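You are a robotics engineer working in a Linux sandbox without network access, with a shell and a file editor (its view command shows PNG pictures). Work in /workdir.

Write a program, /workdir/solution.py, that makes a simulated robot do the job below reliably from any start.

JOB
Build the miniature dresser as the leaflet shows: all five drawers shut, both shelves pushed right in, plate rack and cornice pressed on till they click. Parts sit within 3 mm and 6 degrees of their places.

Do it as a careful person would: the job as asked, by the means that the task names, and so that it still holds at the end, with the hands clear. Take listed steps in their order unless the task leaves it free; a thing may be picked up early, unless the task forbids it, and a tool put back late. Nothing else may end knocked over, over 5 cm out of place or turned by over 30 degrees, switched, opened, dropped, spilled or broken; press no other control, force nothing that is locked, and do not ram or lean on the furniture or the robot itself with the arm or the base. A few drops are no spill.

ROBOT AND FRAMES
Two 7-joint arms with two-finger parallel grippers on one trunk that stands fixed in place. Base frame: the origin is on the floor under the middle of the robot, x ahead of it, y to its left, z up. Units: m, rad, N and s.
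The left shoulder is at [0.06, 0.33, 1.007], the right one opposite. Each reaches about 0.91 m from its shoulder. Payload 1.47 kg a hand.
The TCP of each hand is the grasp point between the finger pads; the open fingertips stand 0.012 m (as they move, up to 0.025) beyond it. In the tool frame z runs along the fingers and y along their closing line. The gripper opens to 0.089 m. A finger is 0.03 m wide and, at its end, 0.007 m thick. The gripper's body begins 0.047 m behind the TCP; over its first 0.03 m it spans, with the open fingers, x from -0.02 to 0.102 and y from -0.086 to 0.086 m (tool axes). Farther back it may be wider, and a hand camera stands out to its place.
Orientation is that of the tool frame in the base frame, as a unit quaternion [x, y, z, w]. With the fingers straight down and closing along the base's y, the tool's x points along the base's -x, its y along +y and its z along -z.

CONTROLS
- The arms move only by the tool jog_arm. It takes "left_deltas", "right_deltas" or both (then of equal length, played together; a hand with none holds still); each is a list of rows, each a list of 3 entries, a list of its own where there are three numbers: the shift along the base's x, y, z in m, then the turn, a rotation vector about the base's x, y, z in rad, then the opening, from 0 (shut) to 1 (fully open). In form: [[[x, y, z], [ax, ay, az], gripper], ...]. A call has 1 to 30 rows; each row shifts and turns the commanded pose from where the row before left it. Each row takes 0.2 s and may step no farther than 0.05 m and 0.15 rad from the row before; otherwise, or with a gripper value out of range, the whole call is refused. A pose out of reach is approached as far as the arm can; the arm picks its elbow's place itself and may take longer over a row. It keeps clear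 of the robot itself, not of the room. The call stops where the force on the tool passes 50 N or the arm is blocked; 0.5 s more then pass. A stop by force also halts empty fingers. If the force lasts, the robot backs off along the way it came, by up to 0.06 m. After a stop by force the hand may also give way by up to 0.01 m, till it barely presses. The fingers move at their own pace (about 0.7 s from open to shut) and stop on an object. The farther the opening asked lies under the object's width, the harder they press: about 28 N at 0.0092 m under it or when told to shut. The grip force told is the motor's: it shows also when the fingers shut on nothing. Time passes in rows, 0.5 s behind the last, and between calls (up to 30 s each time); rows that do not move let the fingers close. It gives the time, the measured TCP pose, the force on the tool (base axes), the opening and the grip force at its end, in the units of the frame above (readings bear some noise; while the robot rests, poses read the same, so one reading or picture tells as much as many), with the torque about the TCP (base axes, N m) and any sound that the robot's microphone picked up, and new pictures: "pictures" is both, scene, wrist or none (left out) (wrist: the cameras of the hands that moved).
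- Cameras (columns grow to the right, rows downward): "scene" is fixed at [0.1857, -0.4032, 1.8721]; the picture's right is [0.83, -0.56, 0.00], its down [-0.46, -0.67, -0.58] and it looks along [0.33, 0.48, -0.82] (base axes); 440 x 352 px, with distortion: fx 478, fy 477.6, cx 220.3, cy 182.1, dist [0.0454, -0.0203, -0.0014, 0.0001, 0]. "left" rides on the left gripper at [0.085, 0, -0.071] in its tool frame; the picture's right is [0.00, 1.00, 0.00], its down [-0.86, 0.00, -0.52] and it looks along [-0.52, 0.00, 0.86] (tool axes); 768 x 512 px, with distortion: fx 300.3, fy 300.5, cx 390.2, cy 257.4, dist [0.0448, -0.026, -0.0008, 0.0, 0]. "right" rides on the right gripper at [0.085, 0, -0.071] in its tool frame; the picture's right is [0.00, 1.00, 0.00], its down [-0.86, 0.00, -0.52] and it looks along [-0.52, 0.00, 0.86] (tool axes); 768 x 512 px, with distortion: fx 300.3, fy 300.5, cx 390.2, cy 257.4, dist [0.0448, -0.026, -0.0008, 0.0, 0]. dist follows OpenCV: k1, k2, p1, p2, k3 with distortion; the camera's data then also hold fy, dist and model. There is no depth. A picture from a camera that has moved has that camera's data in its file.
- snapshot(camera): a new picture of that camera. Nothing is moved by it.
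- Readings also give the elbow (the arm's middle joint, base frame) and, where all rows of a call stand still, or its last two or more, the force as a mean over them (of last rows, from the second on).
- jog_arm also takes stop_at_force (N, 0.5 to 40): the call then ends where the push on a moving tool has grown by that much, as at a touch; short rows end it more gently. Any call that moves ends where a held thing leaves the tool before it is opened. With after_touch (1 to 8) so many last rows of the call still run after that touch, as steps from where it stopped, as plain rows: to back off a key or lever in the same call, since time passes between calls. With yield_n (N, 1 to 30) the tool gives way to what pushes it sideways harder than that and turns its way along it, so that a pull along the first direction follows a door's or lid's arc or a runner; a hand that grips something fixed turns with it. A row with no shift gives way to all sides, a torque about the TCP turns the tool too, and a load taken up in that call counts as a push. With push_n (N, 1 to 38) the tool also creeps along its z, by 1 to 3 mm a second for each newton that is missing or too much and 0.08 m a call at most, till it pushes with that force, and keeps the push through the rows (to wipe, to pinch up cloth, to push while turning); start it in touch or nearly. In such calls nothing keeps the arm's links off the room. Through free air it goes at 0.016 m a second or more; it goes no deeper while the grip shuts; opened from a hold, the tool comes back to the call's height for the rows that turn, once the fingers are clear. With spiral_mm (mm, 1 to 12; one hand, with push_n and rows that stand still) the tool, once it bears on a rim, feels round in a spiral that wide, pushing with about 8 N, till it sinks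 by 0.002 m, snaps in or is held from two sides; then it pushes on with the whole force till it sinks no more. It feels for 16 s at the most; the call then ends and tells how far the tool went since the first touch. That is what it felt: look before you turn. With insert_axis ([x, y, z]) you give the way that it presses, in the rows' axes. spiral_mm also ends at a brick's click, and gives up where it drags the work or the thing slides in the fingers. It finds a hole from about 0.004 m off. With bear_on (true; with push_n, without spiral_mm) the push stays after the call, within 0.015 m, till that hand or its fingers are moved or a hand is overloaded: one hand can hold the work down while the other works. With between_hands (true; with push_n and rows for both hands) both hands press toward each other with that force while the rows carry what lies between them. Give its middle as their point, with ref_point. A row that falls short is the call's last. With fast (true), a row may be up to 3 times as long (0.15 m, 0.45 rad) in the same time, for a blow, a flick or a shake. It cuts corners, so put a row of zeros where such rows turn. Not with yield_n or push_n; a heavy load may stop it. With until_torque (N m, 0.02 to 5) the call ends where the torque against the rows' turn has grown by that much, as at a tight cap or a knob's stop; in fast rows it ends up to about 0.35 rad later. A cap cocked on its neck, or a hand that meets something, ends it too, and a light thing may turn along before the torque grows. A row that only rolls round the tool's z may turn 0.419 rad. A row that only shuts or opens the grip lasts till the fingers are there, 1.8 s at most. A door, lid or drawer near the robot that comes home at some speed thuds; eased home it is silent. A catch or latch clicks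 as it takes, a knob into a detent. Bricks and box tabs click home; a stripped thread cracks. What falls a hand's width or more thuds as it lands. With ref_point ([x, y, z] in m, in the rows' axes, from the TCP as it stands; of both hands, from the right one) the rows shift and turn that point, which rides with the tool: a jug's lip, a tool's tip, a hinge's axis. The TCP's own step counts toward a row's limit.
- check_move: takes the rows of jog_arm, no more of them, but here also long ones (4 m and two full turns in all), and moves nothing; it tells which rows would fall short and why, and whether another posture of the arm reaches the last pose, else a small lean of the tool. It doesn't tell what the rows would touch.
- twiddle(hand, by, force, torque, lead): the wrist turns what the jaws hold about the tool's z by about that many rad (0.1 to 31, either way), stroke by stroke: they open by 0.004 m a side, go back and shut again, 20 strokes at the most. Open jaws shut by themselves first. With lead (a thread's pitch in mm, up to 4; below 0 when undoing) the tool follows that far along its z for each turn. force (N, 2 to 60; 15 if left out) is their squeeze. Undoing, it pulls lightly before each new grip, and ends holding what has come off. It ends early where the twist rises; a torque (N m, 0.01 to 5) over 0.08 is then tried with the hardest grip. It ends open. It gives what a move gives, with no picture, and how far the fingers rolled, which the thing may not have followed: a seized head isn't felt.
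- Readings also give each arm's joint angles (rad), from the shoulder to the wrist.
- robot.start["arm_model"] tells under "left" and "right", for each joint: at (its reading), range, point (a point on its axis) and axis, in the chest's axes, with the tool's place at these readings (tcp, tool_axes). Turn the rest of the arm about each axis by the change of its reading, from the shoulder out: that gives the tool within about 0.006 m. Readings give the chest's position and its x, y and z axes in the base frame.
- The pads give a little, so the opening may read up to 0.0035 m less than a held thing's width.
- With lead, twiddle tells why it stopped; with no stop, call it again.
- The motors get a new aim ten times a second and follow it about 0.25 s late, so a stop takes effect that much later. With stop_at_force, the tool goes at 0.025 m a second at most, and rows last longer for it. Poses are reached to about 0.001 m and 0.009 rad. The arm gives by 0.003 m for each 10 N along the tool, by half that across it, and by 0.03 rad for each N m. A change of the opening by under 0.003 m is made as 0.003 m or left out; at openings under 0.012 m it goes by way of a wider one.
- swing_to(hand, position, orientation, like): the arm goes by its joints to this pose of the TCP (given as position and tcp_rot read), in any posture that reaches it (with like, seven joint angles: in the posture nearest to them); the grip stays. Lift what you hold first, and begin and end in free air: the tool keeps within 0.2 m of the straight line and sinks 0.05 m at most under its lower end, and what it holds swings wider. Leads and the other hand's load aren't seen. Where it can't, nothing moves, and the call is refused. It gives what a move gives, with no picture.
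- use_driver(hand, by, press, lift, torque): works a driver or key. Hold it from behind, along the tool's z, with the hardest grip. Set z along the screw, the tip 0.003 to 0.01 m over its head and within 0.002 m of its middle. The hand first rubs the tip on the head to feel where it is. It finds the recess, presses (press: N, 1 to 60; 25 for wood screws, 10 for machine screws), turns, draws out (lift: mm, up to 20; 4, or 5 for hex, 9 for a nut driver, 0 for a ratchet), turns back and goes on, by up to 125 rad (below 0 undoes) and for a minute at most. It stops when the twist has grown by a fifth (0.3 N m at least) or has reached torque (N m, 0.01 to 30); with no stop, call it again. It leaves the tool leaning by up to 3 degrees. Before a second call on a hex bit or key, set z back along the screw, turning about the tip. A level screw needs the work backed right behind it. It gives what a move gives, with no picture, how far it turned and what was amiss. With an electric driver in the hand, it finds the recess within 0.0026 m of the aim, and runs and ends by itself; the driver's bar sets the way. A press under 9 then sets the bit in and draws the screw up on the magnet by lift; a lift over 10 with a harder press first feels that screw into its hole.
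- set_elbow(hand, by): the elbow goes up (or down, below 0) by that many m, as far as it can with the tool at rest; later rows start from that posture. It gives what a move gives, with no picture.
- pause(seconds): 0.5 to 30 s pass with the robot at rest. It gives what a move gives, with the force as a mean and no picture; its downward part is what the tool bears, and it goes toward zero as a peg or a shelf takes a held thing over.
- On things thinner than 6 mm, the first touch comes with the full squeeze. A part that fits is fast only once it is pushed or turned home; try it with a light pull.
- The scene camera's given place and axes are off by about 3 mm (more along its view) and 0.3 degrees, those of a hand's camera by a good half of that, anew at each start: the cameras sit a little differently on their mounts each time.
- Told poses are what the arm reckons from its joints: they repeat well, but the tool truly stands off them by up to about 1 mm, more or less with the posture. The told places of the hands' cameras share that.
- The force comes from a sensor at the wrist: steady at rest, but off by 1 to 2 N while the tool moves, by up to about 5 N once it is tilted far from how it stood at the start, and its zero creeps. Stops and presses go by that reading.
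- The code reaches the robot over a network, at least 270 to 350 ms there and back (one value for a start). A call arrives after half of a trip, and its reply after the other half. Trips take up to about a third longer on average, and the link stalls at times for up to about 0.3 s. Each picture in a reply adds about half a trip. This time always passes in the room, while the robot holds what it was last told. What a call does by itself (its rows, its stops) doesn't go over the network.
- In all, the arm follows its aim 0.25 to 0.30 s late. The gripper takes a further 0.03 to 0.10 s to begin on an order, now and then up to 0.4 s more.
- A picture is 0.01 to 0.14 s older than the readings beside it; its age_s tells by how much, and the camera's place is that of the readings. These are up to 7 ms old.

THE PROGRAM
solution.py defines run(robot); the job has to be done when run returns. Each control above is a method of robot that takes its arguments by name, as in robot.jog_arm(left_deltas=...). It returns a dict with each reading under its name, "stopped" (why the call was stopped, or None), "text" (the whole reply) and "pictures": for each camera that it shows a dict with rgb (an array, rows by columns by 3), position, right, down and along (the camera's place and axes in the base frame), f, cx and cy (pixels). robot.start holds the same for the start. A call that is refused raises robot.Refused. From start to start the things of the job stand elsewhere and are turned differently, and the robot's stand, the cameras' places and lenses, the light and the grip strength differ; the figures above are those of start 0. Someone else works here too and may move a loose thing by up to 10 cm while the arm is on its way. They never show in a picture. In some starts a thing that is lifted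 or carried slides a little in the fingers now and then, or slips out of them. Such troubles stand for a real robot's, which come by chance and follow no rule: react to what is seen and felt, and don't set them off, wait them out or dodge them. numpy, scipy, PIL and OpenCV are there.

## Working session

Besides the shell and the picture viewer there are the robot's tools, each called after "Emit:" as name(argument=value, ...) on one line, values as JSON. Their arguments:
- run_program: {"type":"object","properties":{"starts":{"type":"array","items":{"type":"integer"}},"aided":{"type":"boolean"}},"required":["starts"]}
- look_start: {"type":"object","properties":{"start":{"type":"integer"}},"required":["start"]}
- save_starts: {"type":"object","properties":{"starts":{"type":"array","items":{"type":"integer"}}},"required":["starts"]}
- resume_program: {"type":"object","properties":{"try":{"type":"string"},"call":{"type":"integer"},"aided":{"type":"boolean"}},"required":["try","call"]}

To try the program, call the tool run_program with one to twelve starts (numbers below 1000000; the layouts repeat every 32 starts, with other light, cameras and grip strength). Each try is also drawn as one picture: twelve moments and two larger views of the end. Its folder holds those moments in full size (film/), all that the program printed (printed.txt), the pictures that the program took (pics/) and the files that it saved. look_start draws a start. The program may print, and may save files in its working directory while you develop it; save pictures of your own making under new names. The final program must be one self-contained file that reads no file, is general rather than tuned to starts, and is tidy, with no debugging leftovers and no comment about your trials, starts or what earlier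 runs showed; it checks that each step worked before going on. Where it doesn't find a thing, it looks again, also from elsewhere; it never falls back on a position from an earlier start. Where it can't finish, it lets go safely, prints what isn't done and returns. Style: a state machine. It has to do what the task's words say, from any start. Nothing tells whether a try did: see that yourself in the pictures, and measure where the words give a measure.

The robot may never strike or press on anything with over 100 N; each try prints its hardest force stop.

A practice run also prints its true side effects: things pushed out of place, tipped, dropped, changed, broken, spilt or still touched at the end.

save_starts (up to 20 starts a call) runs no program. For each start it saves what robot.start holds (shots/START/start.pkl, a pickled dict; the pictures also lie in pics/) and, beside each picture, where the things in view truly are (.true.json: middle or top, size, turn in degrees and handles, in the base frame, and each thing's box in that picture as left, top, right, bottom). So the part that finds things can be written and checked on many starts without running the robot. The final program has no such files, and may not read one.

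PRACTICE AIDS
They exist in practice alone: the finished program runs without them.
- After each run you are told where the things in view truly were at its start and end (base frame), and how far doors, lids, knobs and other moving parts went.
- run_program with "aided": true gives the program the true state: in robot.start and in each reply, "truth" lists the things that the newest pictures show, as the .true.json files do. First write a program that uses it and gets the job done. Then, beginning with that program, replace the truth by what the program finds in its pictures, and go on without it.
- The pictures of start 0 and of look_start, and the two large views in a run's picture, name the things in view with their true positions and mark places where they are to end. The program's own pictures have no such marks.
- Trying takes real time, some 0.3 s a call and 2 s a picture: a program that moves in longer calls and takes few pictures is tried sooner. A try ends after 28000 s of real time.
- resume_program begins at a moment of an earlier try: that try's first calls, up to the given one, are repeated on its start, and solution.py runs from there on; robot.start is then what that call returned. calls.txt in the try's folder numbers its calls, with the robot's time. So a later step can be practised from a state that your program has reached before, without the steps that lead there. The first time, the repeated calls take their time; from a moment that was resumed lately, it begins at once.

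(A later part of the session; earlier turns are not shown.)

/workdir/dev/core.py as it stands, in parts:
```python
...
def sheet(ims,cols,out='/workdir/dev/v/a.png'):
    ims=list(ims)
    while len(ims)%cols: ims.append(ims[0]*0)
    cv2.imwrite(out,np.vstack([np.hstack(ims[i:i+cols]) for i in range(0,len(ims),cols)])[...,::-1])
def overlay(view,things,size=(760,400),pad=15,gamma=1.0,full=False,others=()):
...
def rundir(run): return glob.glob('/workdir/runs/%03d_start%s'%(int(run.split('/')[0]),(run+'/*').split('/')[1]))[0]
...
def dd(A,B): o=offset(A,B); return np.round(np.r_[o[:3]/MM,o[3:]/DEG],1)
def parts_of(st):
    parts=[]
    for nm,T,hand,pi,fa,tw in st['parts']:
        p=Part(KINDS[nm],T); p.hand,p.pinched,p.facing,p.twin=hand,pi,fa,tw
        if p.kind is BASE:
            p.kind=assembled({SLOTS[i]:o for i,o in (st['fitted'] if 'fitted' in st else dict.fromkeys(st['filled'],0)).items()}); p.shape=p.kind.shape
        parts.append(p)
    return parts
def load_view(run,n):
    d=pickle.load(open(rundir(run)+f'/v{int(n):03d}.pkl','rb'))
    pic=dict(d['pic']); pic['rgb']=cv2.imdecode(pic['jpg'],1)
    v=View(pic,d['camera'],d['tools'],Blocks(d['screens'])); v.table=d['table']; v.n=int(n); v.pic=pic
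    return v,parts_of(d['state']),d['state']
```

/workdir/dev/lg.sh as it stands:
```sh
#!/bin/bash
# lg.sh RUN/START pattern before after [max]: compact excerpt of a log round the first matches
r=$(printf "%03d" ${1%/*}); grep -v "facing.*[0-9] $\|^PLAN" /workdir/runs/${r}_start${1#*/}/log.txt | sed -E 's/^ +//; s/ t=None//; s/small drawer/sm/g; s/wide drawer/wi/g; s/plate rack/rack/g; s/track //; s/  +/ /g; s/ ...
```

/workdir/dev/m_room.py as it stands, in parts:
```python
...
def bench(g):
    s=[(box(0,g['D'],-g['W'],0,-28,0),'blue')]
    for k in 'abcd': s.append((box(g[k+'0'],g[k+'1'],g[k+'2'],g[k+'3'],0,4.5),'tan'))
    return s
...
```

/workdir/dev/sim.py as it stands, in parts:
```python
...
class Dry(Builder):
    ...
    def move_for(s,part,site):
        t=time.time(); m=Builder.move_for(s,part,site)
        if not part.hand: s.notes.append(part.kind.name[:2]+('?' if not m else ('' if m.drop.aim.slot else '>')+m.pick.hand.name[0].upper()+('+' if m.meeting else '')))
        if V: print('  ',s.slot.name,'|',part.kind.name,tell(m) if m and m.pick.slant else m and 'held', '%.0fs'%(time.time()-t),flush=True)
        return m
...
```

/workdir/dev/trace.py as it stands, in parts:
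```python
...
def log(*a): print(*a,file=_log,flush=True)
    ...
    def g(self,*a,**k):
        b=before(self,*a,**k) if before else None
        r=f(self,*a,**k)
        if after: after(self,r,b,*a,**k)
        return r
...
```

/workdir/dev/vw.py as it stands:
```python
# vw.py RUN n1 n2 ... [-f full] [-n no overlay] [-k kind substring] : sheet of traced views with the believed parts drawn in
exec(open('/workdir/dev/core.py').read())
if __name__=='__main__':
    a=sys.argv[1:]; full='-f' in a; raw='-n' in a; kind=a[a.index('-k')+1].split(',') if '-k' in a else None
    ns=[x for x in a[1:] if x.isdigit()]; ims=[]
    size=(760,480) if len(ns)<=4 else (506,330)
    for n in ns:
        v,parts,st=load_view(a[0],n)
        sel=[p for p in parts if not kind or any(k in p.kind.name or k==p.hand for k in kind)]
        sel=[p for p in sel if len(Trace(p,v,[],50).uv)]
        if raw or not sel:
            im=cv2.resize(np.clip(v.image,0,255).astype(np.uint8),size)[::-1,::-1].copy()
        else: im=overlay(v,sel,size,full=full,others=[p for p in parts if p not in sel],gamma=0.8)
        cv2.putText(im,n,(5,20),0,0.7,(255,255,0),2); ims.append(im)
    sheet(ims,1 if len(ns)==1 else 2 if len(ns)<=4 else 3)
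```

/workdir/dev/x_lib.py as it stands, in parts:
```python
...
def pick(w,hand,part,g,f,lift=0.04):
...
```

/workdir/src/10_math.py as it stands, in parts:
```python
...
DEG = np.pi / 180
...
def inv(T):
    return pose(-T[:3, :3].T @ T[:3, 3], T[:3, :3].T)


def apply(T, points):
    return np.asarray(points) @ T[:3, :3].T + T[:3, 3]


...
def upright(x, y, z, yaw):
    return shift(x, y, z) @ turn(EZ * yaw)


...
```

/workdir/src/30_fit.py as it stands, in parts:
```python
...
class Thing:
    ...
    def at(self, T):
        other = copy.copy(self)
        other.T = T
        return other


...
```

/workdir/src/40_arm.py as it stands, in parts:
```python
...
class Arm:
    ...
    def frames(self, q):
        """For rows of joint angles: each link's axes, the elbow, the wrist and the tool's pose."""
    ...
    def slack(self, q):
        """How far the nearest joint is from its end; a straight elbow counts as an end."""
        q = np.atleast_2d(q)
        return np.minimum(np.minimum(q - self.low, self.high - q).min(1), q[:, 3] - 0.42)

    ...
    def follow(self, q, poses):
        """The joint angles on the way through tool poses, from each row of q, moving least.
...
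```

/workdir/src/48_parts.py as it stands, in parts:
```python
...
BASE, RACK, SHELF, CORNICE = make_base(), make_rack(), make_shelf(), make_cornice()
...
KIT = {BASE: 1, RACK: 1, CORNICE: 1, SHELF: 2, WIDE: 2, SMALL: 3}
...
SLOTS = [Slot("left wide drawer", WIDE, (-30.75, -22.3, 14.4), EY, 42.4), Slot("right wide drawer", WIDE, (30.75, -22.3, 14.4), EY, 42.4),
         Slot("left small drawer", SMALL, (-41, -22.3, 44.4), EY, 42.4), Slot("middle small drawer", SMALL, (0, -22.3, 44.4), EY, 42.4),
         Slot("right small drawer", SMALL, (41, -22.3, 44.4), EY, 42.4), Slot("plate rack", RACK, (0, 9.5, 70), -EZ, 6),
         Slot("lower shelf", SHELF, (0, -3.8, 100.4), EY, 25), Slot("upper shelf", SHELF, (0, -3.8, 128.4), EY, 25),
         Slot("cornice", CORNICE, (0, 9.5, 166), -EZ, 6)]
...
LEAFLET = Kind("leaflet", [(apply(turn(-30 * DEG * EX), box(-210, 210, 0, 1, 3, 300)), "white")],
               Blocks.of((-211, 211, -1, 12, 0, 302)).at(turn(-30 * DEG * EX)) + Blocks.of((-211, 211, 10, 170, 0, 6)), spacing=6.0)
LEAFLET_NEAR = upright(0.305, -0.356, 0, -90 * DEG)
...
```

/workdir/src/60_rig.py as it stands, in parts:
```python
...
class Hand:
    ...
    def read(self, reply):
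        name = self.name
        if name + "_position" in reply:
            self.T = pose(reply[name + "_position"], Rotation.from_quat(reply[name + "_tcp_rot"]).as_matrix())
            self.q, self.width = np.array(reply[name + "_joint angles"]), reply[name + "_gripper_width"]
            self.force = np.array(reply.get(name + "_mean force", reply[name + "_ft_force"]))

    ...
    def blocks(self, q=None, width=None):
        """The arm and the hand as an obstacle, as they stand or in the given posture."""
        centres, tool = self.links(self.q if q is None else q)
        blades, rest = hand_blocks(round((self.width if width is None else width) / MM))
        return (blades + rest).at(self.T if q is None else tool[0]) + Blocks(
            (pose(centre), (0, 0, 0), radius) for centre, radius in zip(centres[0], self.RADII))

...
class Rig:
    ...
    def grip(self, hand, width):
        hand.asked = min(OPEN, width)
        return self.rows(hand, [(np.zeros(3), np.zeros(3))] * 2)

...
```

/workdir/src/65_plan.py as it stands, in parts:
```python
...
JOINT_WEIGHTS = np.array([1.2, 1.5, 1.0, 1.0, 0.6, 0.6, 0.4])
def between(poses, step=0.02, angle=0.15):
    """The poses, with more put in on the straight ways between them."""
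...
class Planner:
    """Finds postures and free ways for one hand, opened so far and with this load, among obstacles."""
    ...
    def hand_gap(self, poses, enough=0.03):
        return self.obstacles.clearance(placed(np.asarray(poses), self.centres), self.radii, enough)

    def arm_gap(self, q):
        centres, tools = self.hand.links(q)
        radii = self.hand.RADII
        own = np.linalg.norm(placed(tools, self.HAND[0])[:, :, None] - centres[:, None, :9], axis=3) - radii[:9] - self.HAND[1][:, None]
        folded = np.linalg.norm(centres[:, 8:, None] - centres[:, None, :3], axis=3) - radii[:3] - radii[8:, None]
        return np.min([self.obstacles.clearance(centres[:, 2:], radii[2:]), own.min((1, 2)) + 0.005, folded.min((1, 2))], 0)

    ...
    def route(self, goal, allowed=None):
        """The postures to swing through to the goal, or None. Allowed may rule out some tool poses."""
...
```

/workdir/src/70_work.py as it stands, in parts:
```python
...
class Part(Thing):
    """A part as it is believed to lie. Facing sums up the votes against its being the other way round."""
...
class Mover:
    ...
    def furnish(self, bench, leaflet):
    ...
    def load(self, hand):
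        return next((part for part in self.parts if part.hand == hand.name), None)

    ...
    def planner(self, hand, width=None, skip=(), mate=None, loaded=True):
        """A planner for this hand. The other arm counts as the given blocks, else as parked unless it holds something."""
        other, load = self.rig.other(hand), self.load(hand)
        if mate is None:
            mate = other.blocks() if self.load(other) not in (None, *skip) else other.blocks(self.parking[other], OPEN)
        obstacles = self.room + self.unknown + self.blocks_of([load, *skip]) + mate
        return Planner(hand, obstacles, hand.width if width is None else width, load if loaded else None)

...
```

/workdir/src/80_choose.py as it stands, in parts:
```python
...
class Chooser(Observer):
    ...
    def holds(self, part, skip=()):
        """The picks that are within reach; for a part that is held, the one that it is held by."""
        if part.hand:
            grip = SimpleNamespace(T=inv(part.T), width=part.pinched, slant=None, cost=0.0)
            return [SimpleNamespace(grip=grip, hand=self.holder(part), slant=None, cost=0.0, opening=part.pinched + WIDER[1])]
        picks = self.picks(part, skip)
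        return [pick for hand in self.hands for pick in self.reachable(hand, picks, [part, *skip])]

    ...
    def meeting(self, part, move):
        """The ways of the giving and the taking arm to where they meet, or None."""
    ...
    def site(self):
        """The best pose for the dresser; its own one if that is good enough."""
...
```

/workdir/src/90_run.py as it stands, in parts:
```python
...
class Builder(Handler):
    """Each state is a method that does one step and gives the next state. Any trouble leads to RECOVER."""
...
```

```bash
cd /workdir; dev/lg.sh 17/0 "TROUBLE the (wi|sm) has sl" 7 14 2; echo; dev/lg.sh 17/7 "TROUBLE the base has sl" 8 60 | grep -v "^v[0-9]* .*r1\.[0-9]*$"
```

```text
v21 wi [0.1 -0.4 -0.8|0 0 0.3] r1.18
closed 57.6 (57.7..57.7) [ 0.21 -0.27 -0.38]
v22 wi left [0.1 0.8 -0.5|0.7 -0.1 0.1] r1.09
DELIVER right wi call 84 cpu 65
move wi l c2.9 pick - g[-0. -4. 34.] o68 slot left 21 o74
call 87 jog_arm STOP stopped in row 23 (left hand): the held thing left the tool; the commanded pose is now the measured one [] {} [([0.0, -0.2, -0.1]
LOSE wi (0.580 0.236 0.770 y119 t1) v 22
TROUBLE the wi has slipped out of the left hand call 87 v 22
RECOVER right wi call 87 t=224.5 cpu 65
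SURVEY right wi call 87 t=224.5 cpu 65
found [('wi', '(0.572 0.251 0.743 y96 t0)', 130)]
FETCH right wi call 92 cpu 67
move wi l c5.2 pick 0,58,4.97,3.14 g[ 0. -4. 33.] o74 slot left 21 o74
v25 wi FAILED [0 0 0|0 0 0] r08 TRUTH off 71mm yaw -8 tilt 0
LOSE wi (0.590 0.253 0.730 y96 t0) v 25
TROUBLE the wi isn't where it was call 95 v 25
RECOVER right wi call 95 cpu 70
SURVEY right wi call 95 cpu 70
found [('wi', '(0.622 0.299 0.743 y104 t0)', 130)]
FETCH right wi call 100 cpu 72
move wi l c5.2 pick 0,58,4.97,3.14 g[ 0. -4. 33.] o74 slot left 21 o74
v28 wi [0.4 -0.9 -0.4|0 0 -0.1] r1.17
--
v77 sm [0.3 -0.1 -0.2|0 0 0.2] r1.21
closed 37.2 (37.2..37.2) [-0.28 -0.19 -0.24]
v78 sm left [0 1.4 -0.1|-0.2 0 0.1] r1.16
DELIVER right sm call 309 cpu 163
move sm l c3.8 pick - g[ 0. -3. 30.] o47 slot left 21 o53
call 312 jog_arm STOP stopped in row 20 (left hand): the held thing left the tool; the commanded pose is now the measured one [] {} [([0.0, 0.2, -0.5]
LOSE sm (0.599 0.255 0.794 y147 t0) v 78
TROUBLE the sm has slipped out of the left hand call 312 v 78
RECOVER right sm call 312 t=690.1 cpu 163
SURVEY right sm call 312 t=690.1 cpu 163
found [('sm', '(0.587 0.270 0.738 y141 t0)', 260)]
FETCH right sm call 317 cpu 165
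move sm l c6.2 pick 0,37,4.71,3.14 g[ 0. -2. 30.] o53 slot left 21 o47
v81 sm [0.1 -0.9 -0.2|0 0 -0.1] r1.14
closed 37.2 (37.2..37.2) [-0.44 0.04 -0.15]
v82 sm left [-0.1 0.8 -0.7|0.5 0 0] r1.08
DELIVER right sm call 326 cpu 168
move sm l c3.9 pick - g[ 0. -2. 31.] o47 slot left 21 o47
v83 sm left [0 -0.4 0.3|0 0 0] r1.12
v83 base [0.1 -0.3 -0.2|-0.1 -0.1 -0.3] r1.10
measure v83 [0.5 -70 19.6|0.1 0.3 -0.2] left 70.1 aside 19.8 ang 0.4 dresser [0.1 -0.4 -0.1|-0.1 -0.2 -0.3]
tips right c3.3 [-0.76 -0.44 -0.47] [55.57 12.99 86.36]

move base l c1.2 pick 1,51,4.45,0 g[ 3. 0. 79.] o67 table (0.620 0.060 0.731 y-115 t0) o67
closed 50.8 (51.0..51.0) [08 0.66 0.26]
DELIVER left wi call 27 cpu 77
move base l c0.2 pick - g[ 2. -0. 79.] o61 table (0.620 0.060 0.731 y-115 t0) o67
call 28 jog_arm STOP stopped in row 7 (left hand): the held thing left the tool; the commanded pose is now the measured one [] {} [([-0.2, 0.9, -0.4],
LOSE base (0.629 0.059 0.771 y175 t0) v 9
TROUBLE the base has slipped out of the left hand call 28 v 9
RECOVER left wi call 28 t=93.1 cpu 77
SURVEY left wi call 28 t=93.1 cpu 77
found [('base', '(0.662 0.058 0.766 y167 t0)', 120)]
FETCH left wi call 33 cpu 83
move base l c0.8 pick 1,51,4.45,0 g[ 3. 0. 79.] o67 table (0.620 0.060 0.731 y-115 t0) o67
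closed 50.8 (51.0..51.0) [0.33 0.63 0.24]
DELIVER left wi call 42 cpu 93
move base l c0.1 pick - g[ 3. -0. 78.] o61 table (0.620 0.060 0.731 y-115 t0) o67
FETCH left wi call 49 cpu 94
move wi l c5.1 pick 0,58,4.97,3.14 g[ 0. -4. 33.] o74 slot left 21 o74
v16 wi [0.6 -0.5 -0.4|0 0 -0.2] r0.95
v16 sm [0.1 -0.2 -0.9|0 0 -0.8] r0.92
closed 57.5 (57.7..57.7) [0.11 0.03 0.05]
DELIVER left wi call 59 cpu 100
move wi l c2.6 pick - g[ 0. -5. 33.] o68 slot left 21 o74
LOSE cornice (0.575 -0.110 0.737 y-85 t0) v 18
measure v18 [-0.8 -71.1 20.7|-3.5 0 -0.3] left 71.2 aside 18.1 ang 3.5 dresser [0.1 0.5 -0.5|0.2 0 0.2]
SURVEY left wi call 61 cpu 101
found [('cornice', '(0.573 -0.109 0.740 y95 t0)', 119)]
DELIVER left wi call 65 cpu 107
move wi l c2.2 pick - g[-0. -6. 33.] o68 slot left 21 o74
LOSE cornice (0.570 -0.110 0.737 y95 t0) v 21
measure v21 [0.3 -70.4 20|-0.8 0.1 -0.2] left 70.4 aside 19.5 ang 0.8 dresser [0 0 -0.2|0 0 -0.1]
SURVEY left wi call 67 cpu 109
found [('cornice', '(0.573 -0.109 0.740 y95 t0)', 114)]
DELIVER left wi call 71 cpu 117
move wi l c2.3 pick - g[ 0. -6. 33.] o68 slot left 21 o74
LOSE cornice (0.570 -0.110 0.737 y95 t0) v 24
measure v24 [-0.4 -69.7 19.8|0.3 0.1 -0.2] left 69.9 aside 20.1 ang 0.4 dresser [0 0 0.1|0 0.1 0.2]
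SURVEY left wi call 73 cpu 119
found [('cornice', '(0.573 -0.109 0.740 y95 t0)', 110)]
DELIVER left wi call 77 cpu 124
move wi l c2.2 pick - g[-0. -6. 33.] o68 slot left 21 o74
LOSE cornice (0.570 -0.110 0.737 y95 t0) v 27
measure v27 [-0.4 -69.7 19.8|0.3 0 -0.2] left 69.9 aside 20.1 ang 0.3 dresser [-0.1 0 0|0 0 0]
SURVEY left wi call 79 cpu 126
found [('cornice', '(0.573 -0.110 0.740 y95 t0)', 111)]
DELIVER left wi call 83 cpu 132
move wi l c2.2 pick - g[-0. -6. 33.] o68 slot left 21 o74
LOSE cornice (0.570 -0.110 0.737 y95 t0) v 30
measure v30 [-0.4 -69.7 19.8|0.2 0.1 -0.2] left 69.9 aside 20 ang 0.3 dresser [0 0 0|0 0 0]
SURVEY left wi call 85 cpu 134
```

```bash
cd /workdir; python3 dev/vw.py 17/7 18 21 -f; dev/lg.sh 17/8 "FETCH rack" 0 44 | grep -v "^facing"
```

```text
FETCH rack call 329 cpu 177
move rack r c7.1 pick 1,3,5.5,3.14,0.79 g[-15. 12. 108.] o29 -> l 1,28,4.19,3.14 g[39. 0. 97.] at [ 0.6 06 0.91] slot left 0 o44
v79 rack [0 0.5 -0.7|0.2 0.2 -0.2] r1.20
closed 13.5 (3.0..18.5) [-1.02 0.07 4.24]
v80 rack right [-1.4 -0.7 -1.6|-0.3 0.7 -0.3] r1.17
DELIVER rack call 339 cpu 195
move rack r c2.3 pick - g[-15. 13. 110.] o13 -> l 1,28,4.19,3.14 g[39. 0. 97.] at [0.6 0.22 0.9 ] slot left 0 o44
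v81 rack right [-21.2 0.5 -3.7|0.3 1.5 -0.2] r0.86 TRUTH off 12mm yaw 12 tilt 18
DELIVER rack call 342 cpu 205
move rack r c3.7 pick - g[ 3. 13. 114.] o13 -> l 1,28,3.93,3.14 g[54. 0. 94.] at [0.54 0.22 0.91] slot left 0 o44
v82 rack right [1.1 0.2 1.8|-0.1 -1.3 0.1] r0.85 TRUTH off 10mm yaw 15 tilt 19
LOSE cornice (0.705 0.170 0.737 y-90 t0) v 83
v83 rack right FAILED [0 0 0|0 0 0] r0.20 TRUTH off 9mm yaw 15 tilt 19
TROUBLE the rack doesn't show in the right hand call 347 v 83
RECOVER rack call 347 cpu 214
SURVEY rack call 347 cpu 214
call 349 swing_to STOP stopped (left hand): the force on the tool passed its limit at 53 N (the readings are from after the stop); the commanded pose 
TROUBLE the left arm was stopped (stopped (left hand): the force on the tool passed its limit at 53 N (the readings are from after the) call 349 v 83
RECOVER rack call 349 t=821.4 cpu 215
SURVEY rack call 349 t=821.4 cpu 215
found []
SURVEY rack call 368 cpu 358
found []
SURVEY rack call 387 cpu 484
found []
DELIVER rack call 404 cpu 595
move rack r c5.0 pick - g[ 4. 12. 112.] o13 -> l 0,6,0,3.14 g[ 61. -21. 53.] at [0.53 0.11 0.88] table (0.518 0.346 0.745 y-90 t90) o22
v105 rack right FAILED [0 0 0|0 0 0] r0.54 TRUTH off 9mm yaw 0 tilt -20
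TROUBLE the rack doesn't show in the right hand call 410 v 105
RECOVER rack call 410 cpu 599
DELIVER rack call 410 cpu 599
touch 6 False moved 55.8 short 1.9 [-1. 1.4 3.1]
relax right 1 [-0.8 0.7 1. ]
LOSE rack (0.626 0.160 0.778 y141 t63) v 105
SURVEY rack call 414 t=1049.6 cpu 599
found []
SURVEY rack call 420 cpu 614
found []
GIVE_UP rack call 437 cpu 836
```

View /workdir/dev/v/a.png

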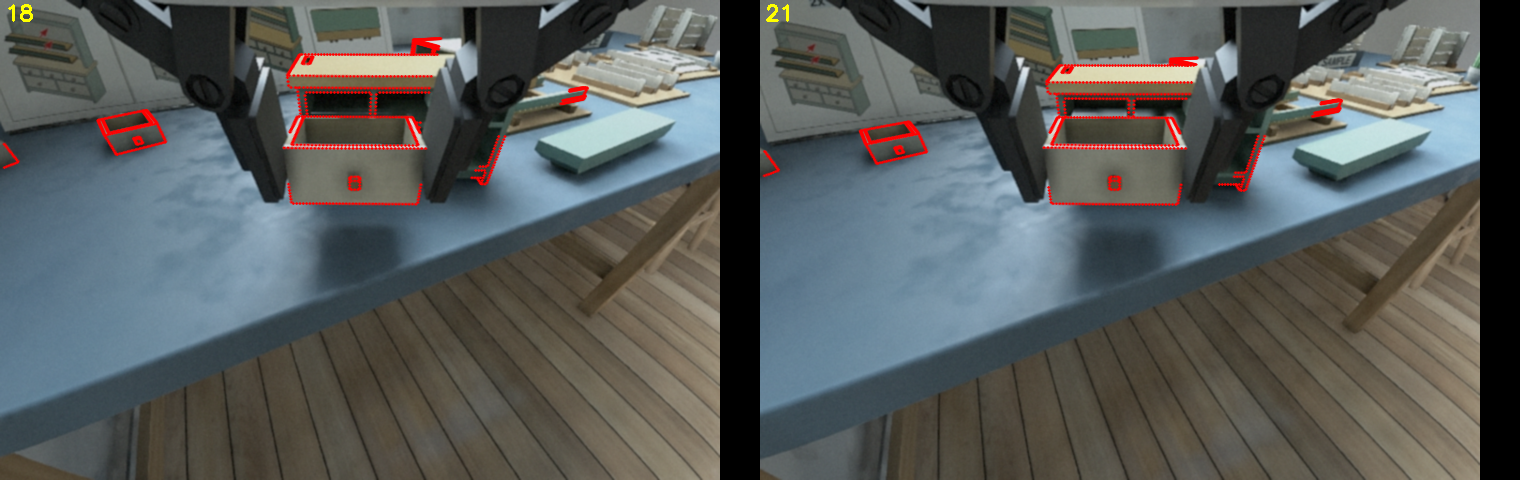

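```bash
cd /workdir; python3 dev/vw.py 17/8 80 81 83 105 -f -k rack; python3 - <<'E'
exec(open('/workdir/dev/core.py').read())
for n in (79,80,81,82,83,84,104):
    v,parts,st=load_view('17/8',n)
    print(n,[(t['centre'],t['yaw'],t['tilt']) for t in st['truth'] if t['name']=='plate rack'],np.array(st['width'])*1000, [(t['centre']) for t in st['truth'] if t['name']=='dresser cornice'])
E
grep -h "closed.*(3.0" runs/017_start*/log.txt | cut -c1-40
```

```text
79 [([0.831, -0.092, 0.812], 13.0, 44)] [88.4  3.3] [[0.701, 0.17, 0.739]]
80 [([0.628, 0.225, 0.847], 72.0, 18)] [88.4  4.3] [[0.543, 0.385, 0.739]]
81 [([0.577, 0.24, 0.863], 75.0, 26)] [88.4  3.3] [[0.529, 0.424, 0.739]]
82 [([0.577, 0.239, 0.862], 75.0, 26)] [44.6  3.3] [[0.529, 0.424, 0.739]]
83 [([0.584, 0.226, 0.853], 73.0, 25)] [88.8  3.3] [[0.529, 0.416, 0.739]]
84 [([0.584, 0.226, 0.853], 73.0, 25)] [88.8  3.3] [[0.529, 0.416, 0.739]]
104 [([0.59, 0.13, 0.859], 105.0, 82)] [88.8  2.6] [[0.529, 0.416, 0.739]]
    closed 13.6 (3.0..18.6) [-0.79  0.21
    closed 10.8 (3.0..13.5) [-0.71  0.6 
    closed 13.2 (3.0..18.7) [0.5  0.45 5
    closed 13.5 (3.0..18.5) [-1.02  0.07
```

View /workdir/dev/v/a.png

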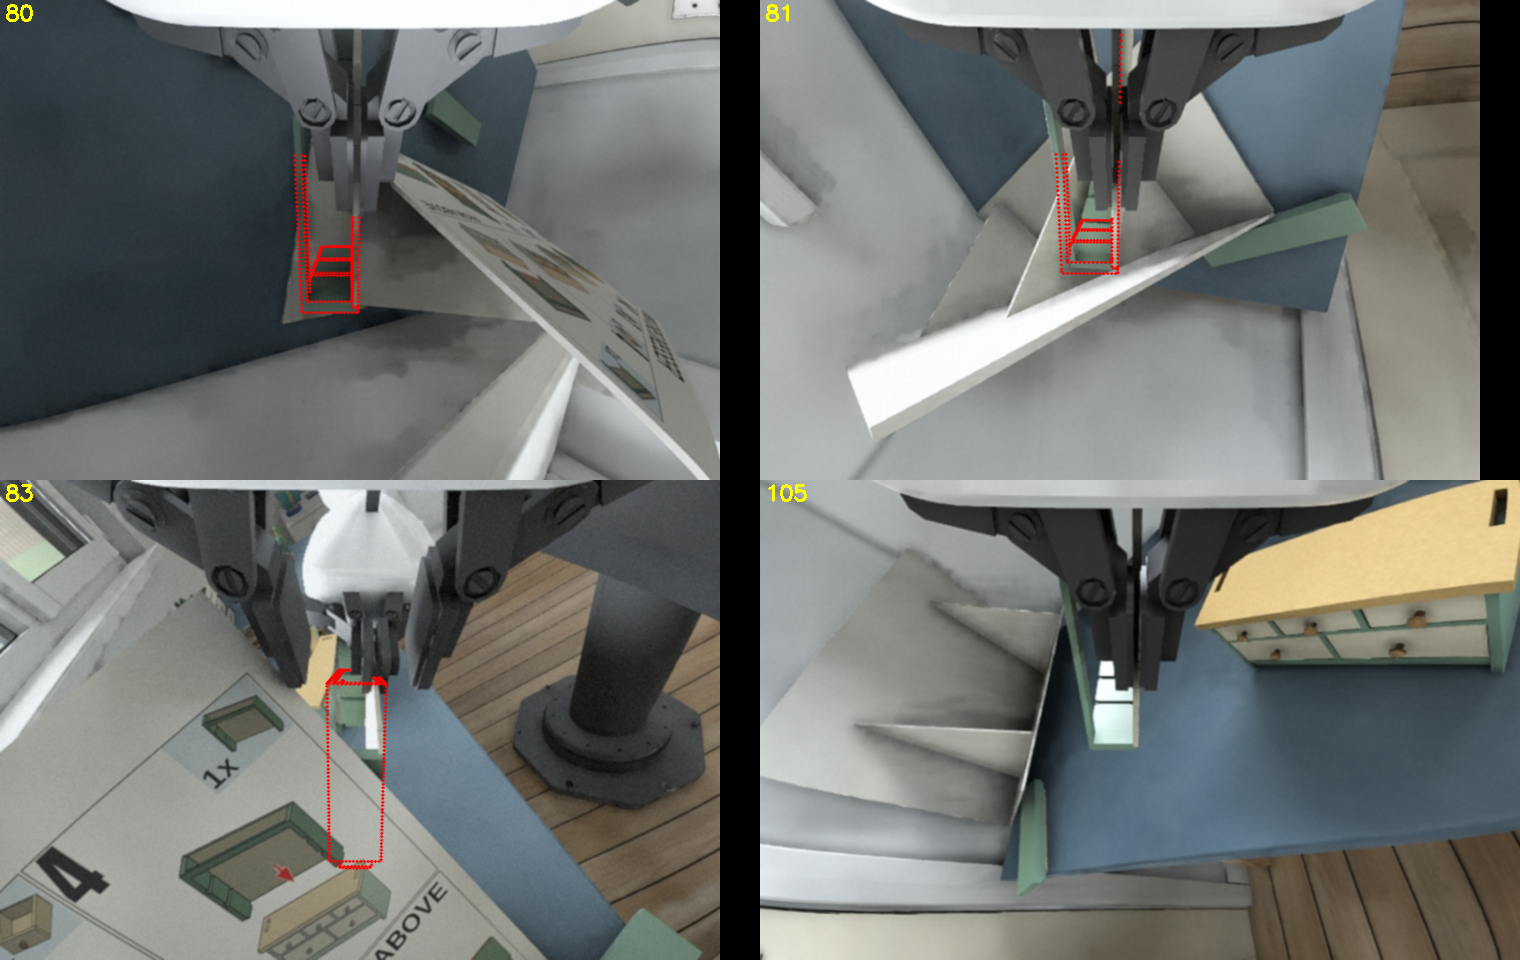

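```bash
cd /workdir; cat > dev/t_leaf.py <<'E'
exec(open('/workdir/dev/core.py').read())
ims=[]
for run,n in [a.split(':') for a in sys.argv[1:]]:
    v,parts,st=load_view(run,n); st=load_view(run,max(int(n),8))[2]
    print(run,n,dd(st['bench']@LEAFLET_NEAR,st['leaflet']),[(t['centre'],t['yaw']) for t in st['truth'] if 'leaflet' in t['name']],apply(st['leaflet'],LEAFLET.shape.centre))
    ims.append(overlay(v,[Part(LEAFLET,st['leaflet'])],(506,340),full=True,gamma=0.8))
sheet(ims,3)
E
python3 dev/t_leaf.py 17/8:3 17/8:6 17/8:7 17/8:78 17/8:79 17/8:80; grep -n "" runs/017_start8/calls.txt | sed -n 338,348p | tr '\n' ' '
```

```text
17/8 3 [ 17.1 -13.5  -0.3  -0.   -0.    1.8] [] [0.8487 0.1393 0.8614]
17/8 6 [ 17.1 -13.5  -0.3  -0.   -0.    1.8] [] [0.8487 0.1393 0.8614]
17/8 7 [ 17.1 -13.5  -0.3  -0.   -0.    1.8] [] [0.8487 0.1393 0.8614]
17/8 78 [ 17.1 -13.5  -0.3  -0.   -0.    1.8] [] [0.8487 0.1393 0.8614]
17/8 79 [ 17.1 -13.5  -0.3  -0.   -0.    1.8] [([0.87, 0.155, 0.863], -91.0)] [0.8487 0.1393 0.8614]
17/8 80 [ 17.1 -13.5  -0.3  -0.   -0.    1.8] [([0.77, 0.371, 0.864], -154.0)] [0.8487 0.1393 0.8614]
338:338 779.5 s jog_arm 339:339 780.0 s snapshot 340:340 791.9 s swing_to 341:341 797.3 s jog_arm 342:342 797.8 s snapshot 343:343 809.1 s jog_arm 344:344 809.5 s snapshot 345:345 811.8 s jog_arm 346:346 815.1 s swing_to 347:347 815.5 s snapshot 348:348 819.0 s swing_to 
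```

View /workdir/dev/v/a.png

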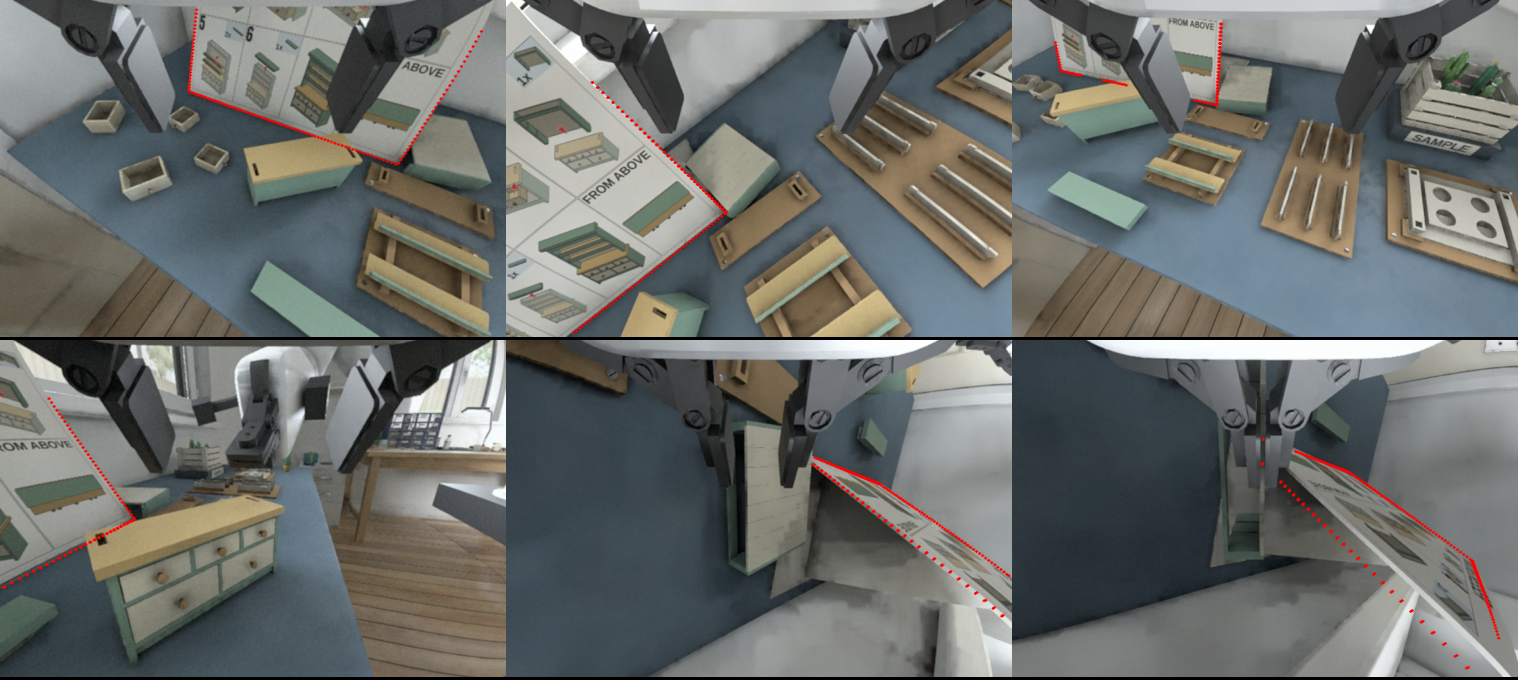

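```bash
cd /workdir; cat >> dev/core.py <<'E'
def builder_at(st):
    from types import SimpleNamespace as NS
    start=dict(st['model'])
    for n,T,q,wd in zip(('left','right'),st['T'],st['q'],st['width']):
        for k,v in (('position',T[:3,3]),('tcp_rot',Rotation.from_matrix(T[:3,:3]).as_quat()),('joint angles',q),('gripper_width',wd),('ft_force',np.zeros(3))): start[n+'_'+k]=v
    w=Builder(NS(start=start)); w.parking=dict(zip(w.hands,st['parking'])); w.furnish(st['bench'],st['leaflet']); w.parts=parts_of(st)
    for h,m,t,a in zip(w.hands,st['mounts'],st['tints'],st['asked']): h.mount,h.tints,h.asked=m,t,a
    w.fitted={SLOTS[i]:o for i,o in st['fitted'].items()}; w.done={SLOTS[i] for i in st['done']}
    w.slot=next((s for s in SLOTS if s not in w.done),None)
    return w
def state(run,n): return pickle.load(open(rundir(run)+'/s%04d.pkl'%n,'rb'))
E
python3 - <<'E'
exec(open('/workdir/dev/core.py').read())
w=builder_at(state('17/8',329)); rack=[p for p in w.parts if p.kind is RACK][0]
m=w.move_for(rack,w.site()); h=m.pick.hand; print(m.pick.slant,m.pick.grip.T[:3,3])
leaf=LEAFLET.blocks.at(w.leaflet.T)
tools=between(m.pick.tools,0.01,0.1)
P=Planner(h,leaf,0.013); print('hand',P.hand_gap(tools)*1000//1)
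rack.T,rack.hand=inv(m.pick.grip.T),h.name
P=Planner(h,leaf,0.013,rack); print('load',P.hand_gap(tools)*1000//1)
q=h.arm.follow(m.pick.way.first,tools)[0][0]; print('arm',P.arm_gap(q)*1000//1)
w=builder_at(state('17/8',339)); h=w.hands[1]; P=Planner(h,leaf,0.003,w.load(h)); print(P.hand_gap([h.T]),Planner(h,leaf,0.003).hand_gap([h.T]),P.arm_gap(h.q[None]),dd(tools[-1],h.T))
rack=w.load(h); m=w.move_for(rack,w.site()); r=w.planner(h,mate=w.hands[0].blocks()).route(m.meeting.giving.first)
print(len(r)); line=np.linspace(h.q,r[0],20); print(P.hand_gap(h.arm.frames(line)[3])*1000//1)
E
```

```text
(1, 3, np.float64(5.497787143782138), 3.141592653589793, np.float64(0.7853981633974483)) [-0.0153  0.0125  0.1084]
hand [30. 30. 30. 30. 30. 30. 30. 30. 30. 30. 30. 30. 30. 30. 30. 30. 30. 30. 30. 30.]
load [ 30.  30.  28.  26.  25.  24.  18.  11.   5.  -3.  -8.  -7.  -8.  -9. -11. -11. -11. -11. -11. -11.]
arm [50. 50. 50. 50. 50. 50. 50. 50. 50. 50. 50. 50. 50. 50. 50. 50. 50. 50. 50. 50.]
[-0.0108] [0.03] [0.05] [ 0.8 -0.9  0.6 -0.  -0.3  0.1]
1
[-11. -11. -11. -11. -11. -11. -11. -11. -11. -11. -11. -10.  -1.  14.  30.  30.  30.  30.  30.  30.]
```

```bash
cd /workdir; dev/lg.sh 17/1 "FETCH upper" 0 36 | grep -v "^facing\|^RECOVER\|^v[0-9]* .*r1\.[0-9]*$"; ls runs/017_start1/s0[45]*.pkl | xargs -n1 basename | tr '\n' ' '; grep -h refused.*armgap runs/017_start*/log.txt | cut -c1-330
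```

```text
FETCH upper shelf call 512 cpu 395
move shelf NONE
LOSE shelf (0.591 0.308 0.739 y-136 t163) v 124
TROUBLE no hand can take the shelf call 512 v 124
SURVEY upper shelf call 512 cpu 395
found [('shelf', '(0.584 0.315 0.729 y-135 t162)', 117)]
FETCH upper shelf call 521 cpu 404
move shelf NONE
LOSE shelf (0.591 0.308 0.738 y-135 t162) v 126
TROUBLE no hand can take the shelf call 521 v 126
SURVEY upper shelf call 521 cpu 405
found [('shelf', '(0.584 0.315 0.729 y-135 t162)', 105)]
FETCH upper shelf call 525 cpu 412
move shelf NONE
LOSE shelf (0.591 0.308 0.738 y-135 t162) v 128
TROUBLE no hand can take the shelf call 525 v 128
SURVEY upper shelf call 525 cpu 413
found [('shelf', '(0.584 0.315 0.729 y-135 t162)', 112)]
FETCH upper shelf call 529 cpu 420
move shelf NONE
LOSE shelf (0.591 0.308 0.738 y-135 t162) v 130
TROUBLE no hand can take the shelf call 529 v 130
SURVEY upper shelf call 529 cpu 421
found [('shelf', '(0.584 0.315 0.729 y-135 t161)', 103)]
FETCH upper shelf call 533 cpu 427
move shelf NONE
LOSE shelf (0.591 0.308 0.739 y-135 t161) v 132
TROUBLE no hand can take the shelf call 533 v 132
SURVEY upper shelf call 533 cpu 428
found [('shelf', '(0.584 0.315 0.729 y-135 t160)', 111)]
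FETCH upper shelf call 537 cpu 435
move shelf NONE
s0404.pkl s0418.pkl s0420.pkl s0421.pkl s0427.pkl s0433.pkl s0443.pkl s0446.pkl s0448.pkl s0453.pkl s0456.pkl s0461.pkl s0470.pkl s0481.pkl s0483.pkl s0508.pkl s0512.pkl s0521.pkl s0525.pkl s0529.pkl s0533.pkl s0537.pkl s0541.pkl s0545.pkl s0549.pkl s0553.pkl     refused left [0.17, 0.44, 0.19, 1.89, 1.46, 0.03, 0.74] [0.16, 0.47, 0.5, 1.76, 2.54, -0.8, 0.49] [1.21, -0.72, -0.58, 2.08, -0.38, 1.69, -2.44] armgap [50. 50. 50. 50. 50. 50. 50. 50. 50.] handgap [80. 80. 80. 80. 80. 80. 80. 80. 80.]
    refused left [0.17, 0.85, 0.64, 1.5, -0.86, 0.85, -2.0] [0.38, 0.58, -0.1, 1.6, -2.15, -0.37, -0.98] [0.84, -0.61, -0.39, 2.09, -0.22, 1.62, -2.63] armgap [50. 50. 50. 50. 50. 50. 50. 50. 50.] handgap [80. 80. 80. 80. 80. 80. 80. 80. 80.]
    refused left [0.36, 0.7, 0.08, 1.55, -1.78, 0.17, -1.44] [0.56, 0.55, -0.5, 1.59, -2.74, -0.52, -0.85] [0.84, -0.61, -0.39, 2.09, -0.22, 1.62, -2.63] armgap [50. 50. 50. 50. 50. 50. 50. 50. 50.] handgap [80. 80. 80. 80. 80. 80. 80. 80. 80.]
    refused right [2.09, -1.14, -1.33, 2.12, -1.0, 0.94, 0.01] [2.27, -1.62, -1.79, 1.99, 0.51, 0.4, 1.97] [0.56, -0.56, -0.2, 2.1, -0.11, 1.59, -1.97] armgap [50. 50. 50. 50. 50. 50. 50. 50. 50.] handgap [80. 80. 80. 80. 80. 80. 80. 80. 80.]
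    refused left [0.01, 0.75, 0.28, 1.48, -0.3, 0.65, -0.51] [0.44, 1.22, -0.03, 0.56, 0.03, 1.36, 2.78] [0.83, -0.61, -0.38, 2.1, -0.21, 1.61, -2.64] armgap [50. 50. 50. 50. 50. 50. 50. 50. 50.] handgap [80. 80. 80. 80. 80. 80. 80. 80. 80.]
```

```bash
cd /workdir; dev/lg.sh 17/1 "no free way" 16 12 | grep -v "^facing\|^RECOVER\|^v[0-9]* .*r1\.[0-9]*$"; python3 - <<'E'
exec(open('/workdir/dev/core.py').read())
import re
n=int(re.findall(r'DELIVER .* call (\d+)',open(rundir('17/1')+'/log.txt').read().split('no free way')[0])[-1])
w=builder_at(state('17/1',n)); h,o=w.hands; part=w.load(h)
m=w.move_for(part,w.site()); way=m.drop.way
print('q',h.q.round(2),'goal',way.first.round(2),'last',way.last.round(2),'other',o.q.round(2))
P=w.planner(h,mate=o.blocks()); ends=np.array([h.q,way.first])
print('handgap',P.hand_gap(h.arm.frames(ends)[3]),'armgap',P.arm_gap(ends),'slack',h.arm.slack(ends),h.arm.low,h.arm.high)
line=np.linspace(*ends,25); print(P.hand_gap(h.arm.frames(line)[3])*1000//1,P.arm_gap(line)*1000//1)
print(h.T,way.tools[0])
t=time.time(); print(P.route(way.first),time.time()-t)
P=w.planner(h); print(P.route(way.first))
E
```

```text
gauge v96 rack 0.6
FETCH lower shelf call 394 cpu 232
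move shelf r c2.5 pick 1,24,4.71,3.14 g[-11. 12. 21.] o40 -> l 2,11,1.57,0 g[ 31. -18. 6.] at [ 0.58 -0.15 0.88] slot left 0 o27
closed 24.5 (24.3..24.3) [ 0.02 01 -0.15]
DELIVER lower shelf call 404 cpu 240
move shelf r c1.5 pick - g[-11. 12. 22.] o34 -> l 2,11,1.57,0 g[ 31. -18. 6.] at [ 0.58 -0.15 0.88] slot left 0 o27
closed 11.2 (11.0..11.0) [-1.38 0.52 0.26]
DELIVER lower shelf call 418 cpu 246
move shelf l c0.2 pick - g[ 31. -18. 5.] o21 slot left 0 o27
TROUBLE the left arm has no free way call 420 v 101
DELIVER lower shelf call 420 t=948.3 cpu 257
move shelf l c0.4 pick - g[ 31. -18. 5.] o21 slot left 0 o27
TROUBLE the left arm has no free way call 420 v 101
DELIVER lower shelf call 420 t=948.3 cpu 270
move shelf l c0.7 pick - g[ 31. -18. 5.] o21 slot left 0 o27
TROUBLE the left arm has no free way call 420 v 101
DELIVER lower shelf call 421 t=980.3 cpu 284
touch 6 False moved 40.4 short 0.4 [-1. 0.5 -0.2]
LOSE shelf (0.577 0.321 0.757 y-135 t90) v 101
q [-1.22 -1.28  1.99  1.91 -2.69  0.6  -1.19] goal [-1.07 -1.59  2.05  2.49 -2.6   1.11 -0.3 ] last [-1.09 -1.6   2.04  2.47 -2.61  1.1  -0.3 ] other [ 1.38  0.47 -1.33  2.05  1.04  1.02  1.71]
handgap [0.0259 0.0266] armgap [0.05 0.05] slack [0.3613 0.4332] [-3.0543 -2.0246 -3.0543 -0.0524 -3.0543 -1.6581 -3.0543] [3.0543 2.0595 3.0543 3.1591 3.0543 3.1067 3.0543]
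[25. 26. 22. 20. 20. 21. 23. 15.  9.  4. -2. -6. -6. -8. -7. -7. -6. -5. -6. -4.  2.  8. 14. 20. 26.] [50. 50. 50. 50. 50. 50. 50. 50. 50. 50. 50. 50. 50. 50. 50. 50. 50. 50. 50. 50. 50. 50. 50. 50. 50.]
[[ 0.5398 -0.1684  0.8248  0.5371]
 [ 0.7267 -0.4014 -0.5575 -0.1554]
 [ 0.425   0.9003 -0.0943  0.8485]
 [ 0.      0.      0.      1.    ]] [[ 0.5675  0.001   0.8234  0.5245]
 [ 0.8234 -0.0026 -0.5675  0.0584]
 [ 0.0015  1.     -0.0023  0.8352]
 [ 0.      0.      0.      1.    ]]
None 2.780254364013672
None
```

```bash
cd /workdir; python3 - <<'E'
exec(open('/workdir/dev/core.py').read())
w=builder_at(state('17/1',418)); h,o=w.hands; part=w.load(h)
m=w.move_for(part,w.site()); way=m.drop.way
P=w.planner(h); ends=np.array([h.q,way.first]); r=np.random.default_rng(0)
for sc in (0.12,0.25,0.5):
    along=np.clip(r.uniform(-0.15,1.15,(250,1)),0,1); more=ends[0]+along*(ends[1]-ends[0])+r.normal(0,sc,(250,7))/JOINT_WEIGHTS*0.7
    T=h.arm.frames(more)[3]; a=P.arm_gap(more)>0.015; g=P.hand_gap(T)>0.02; s=h.arm.slack(more)>0.03
    ok=a&g&s
    def fr(a,b):
        line=np.linspace(a,b,30); return (P.hand_gap(h.arm.frames(line)[3]).min()>0.02)&(P.arm_gap(line).min()>0.015)
    F=np.array([(fr(ends[0],q),fr(ends[1],q)) for q in more[ok][:50]])
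    print(sc,a.mean(),g.mean(),s.mean(),F.sum(0),F.all(1).sum())
import inspect
print(P.route(way.first))
E
```

```text
0.12 0.988 0.276 0.996 [26 16] 0
0.25 0.956 0.472 0.904 [29 13] 0
0.5 0.712 0.576 0.72 [18 15] 1
None
```

```bash
cd /workdir; cat > dev/t_rest.py <<'E'
exec(open('/workdir/dev/core.py').read())
st=state('17/1',512)
for kind in KIT:
    for i,rest in enumerate(kind.rests):
        w=builder_at(st); w.parts=[p for p in w.parts if p.plain is BASE and kind is not BASE]
        p=Part(kind,upright(0.6,0.3,w.bench.T[2,3],-100*DEG)@rest); w.parts.append(p)
        picks=w.picks(p); holds=w.holds(p)
        print(kind.name,i,'up',rest[2,:3].round(2),len(picks),len(holds),sorted({(k.slant[0],k.slant[1]) for k in holds}))
E
python3 dev/t_rest.py
```

```text
base 0 up [0. 0. 1.] 713 902 [(1, 51)]
base 1 up [0.   1.   0.05] 0 0 []
base 2 up [1.   0.   0.06] 14 14 [(1, 51)]
base 3 up [-1.    0.    0.06] 429 840 [(1, 51)]
base 4 up [ 0.   -1.    0.03] 0 0 []
base 5 up [ 0.  0. -1.] 0 0 []
plate rack 0 up [0. 0. 1.] 1939 2310 [(0, 6), (1, 3), (1, 28)]
plate rack 1 up [0. 1. 0.] 940 912 [(1, 3)]
plate rack 2 up [ 0. -1.  0.] 593 612 [(0, 6)]
plate rack 3 up [ 0.  0. -1.] 1232 1798 [(0, 6), (1, 3), (1, 28)]
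cornice 0 up [0. 0. 1.] 428 482 [(1, 34)]
cornice 1 up [0.   0.72 0.69] 20 22 [(2, 19)]
cornice 2 up [ 0.  0. -1.] 15 15 [(1, 34)]
cornice 3 up [ 0. -1.  0.] 382 413 [(2, 19)]
shelf 0 up [0. 0. 1.] 0 0 []
shelf 1 up [0. 1. 0.] 0 0 []
shelf 2 up [ 0.   -0.35 -0.94] 0 0 []
wide drawer 0 up [0. 0. 1.] 472 491 [(0, 58), (1, 42)]
wide drawer 1 up [-1.  0.  0.] 701 694 [(1, 42), (2, 26)]
wide drawer 2 up [1. 0. 0.] 701 694 [(1, 42), (2, 26)]
wide drawer 3 up [ 0.  0. -1.] 472 491 [(0, 58), (1, 42)]
wide drawer 4 up [ 0. -1.  0.] 801 808 [(0, 58), (2, 26)]
wide drawer 5 up [ 0.    0.87 -0.49] 790 731 [(0, 58), (2, 26)]
small drawer 0 up [0. 0. 1.] 198 197 [(0, 37), (1, 42)]
small drawer 1 up [-1.  0.  0.] 568 558 [(1, 42), (2, 16)]
small drawer 2 up [1. 0. 0.] 568 558 [(1, 42), (2, 16)]
small drawer 3 up [ 0.  0. -1.] 198 197 [(0, 37), (1, 42)]
small drawer 4 up [ 0. -1.  0.] 825 816 [(0, 37), (2, 16)]
```

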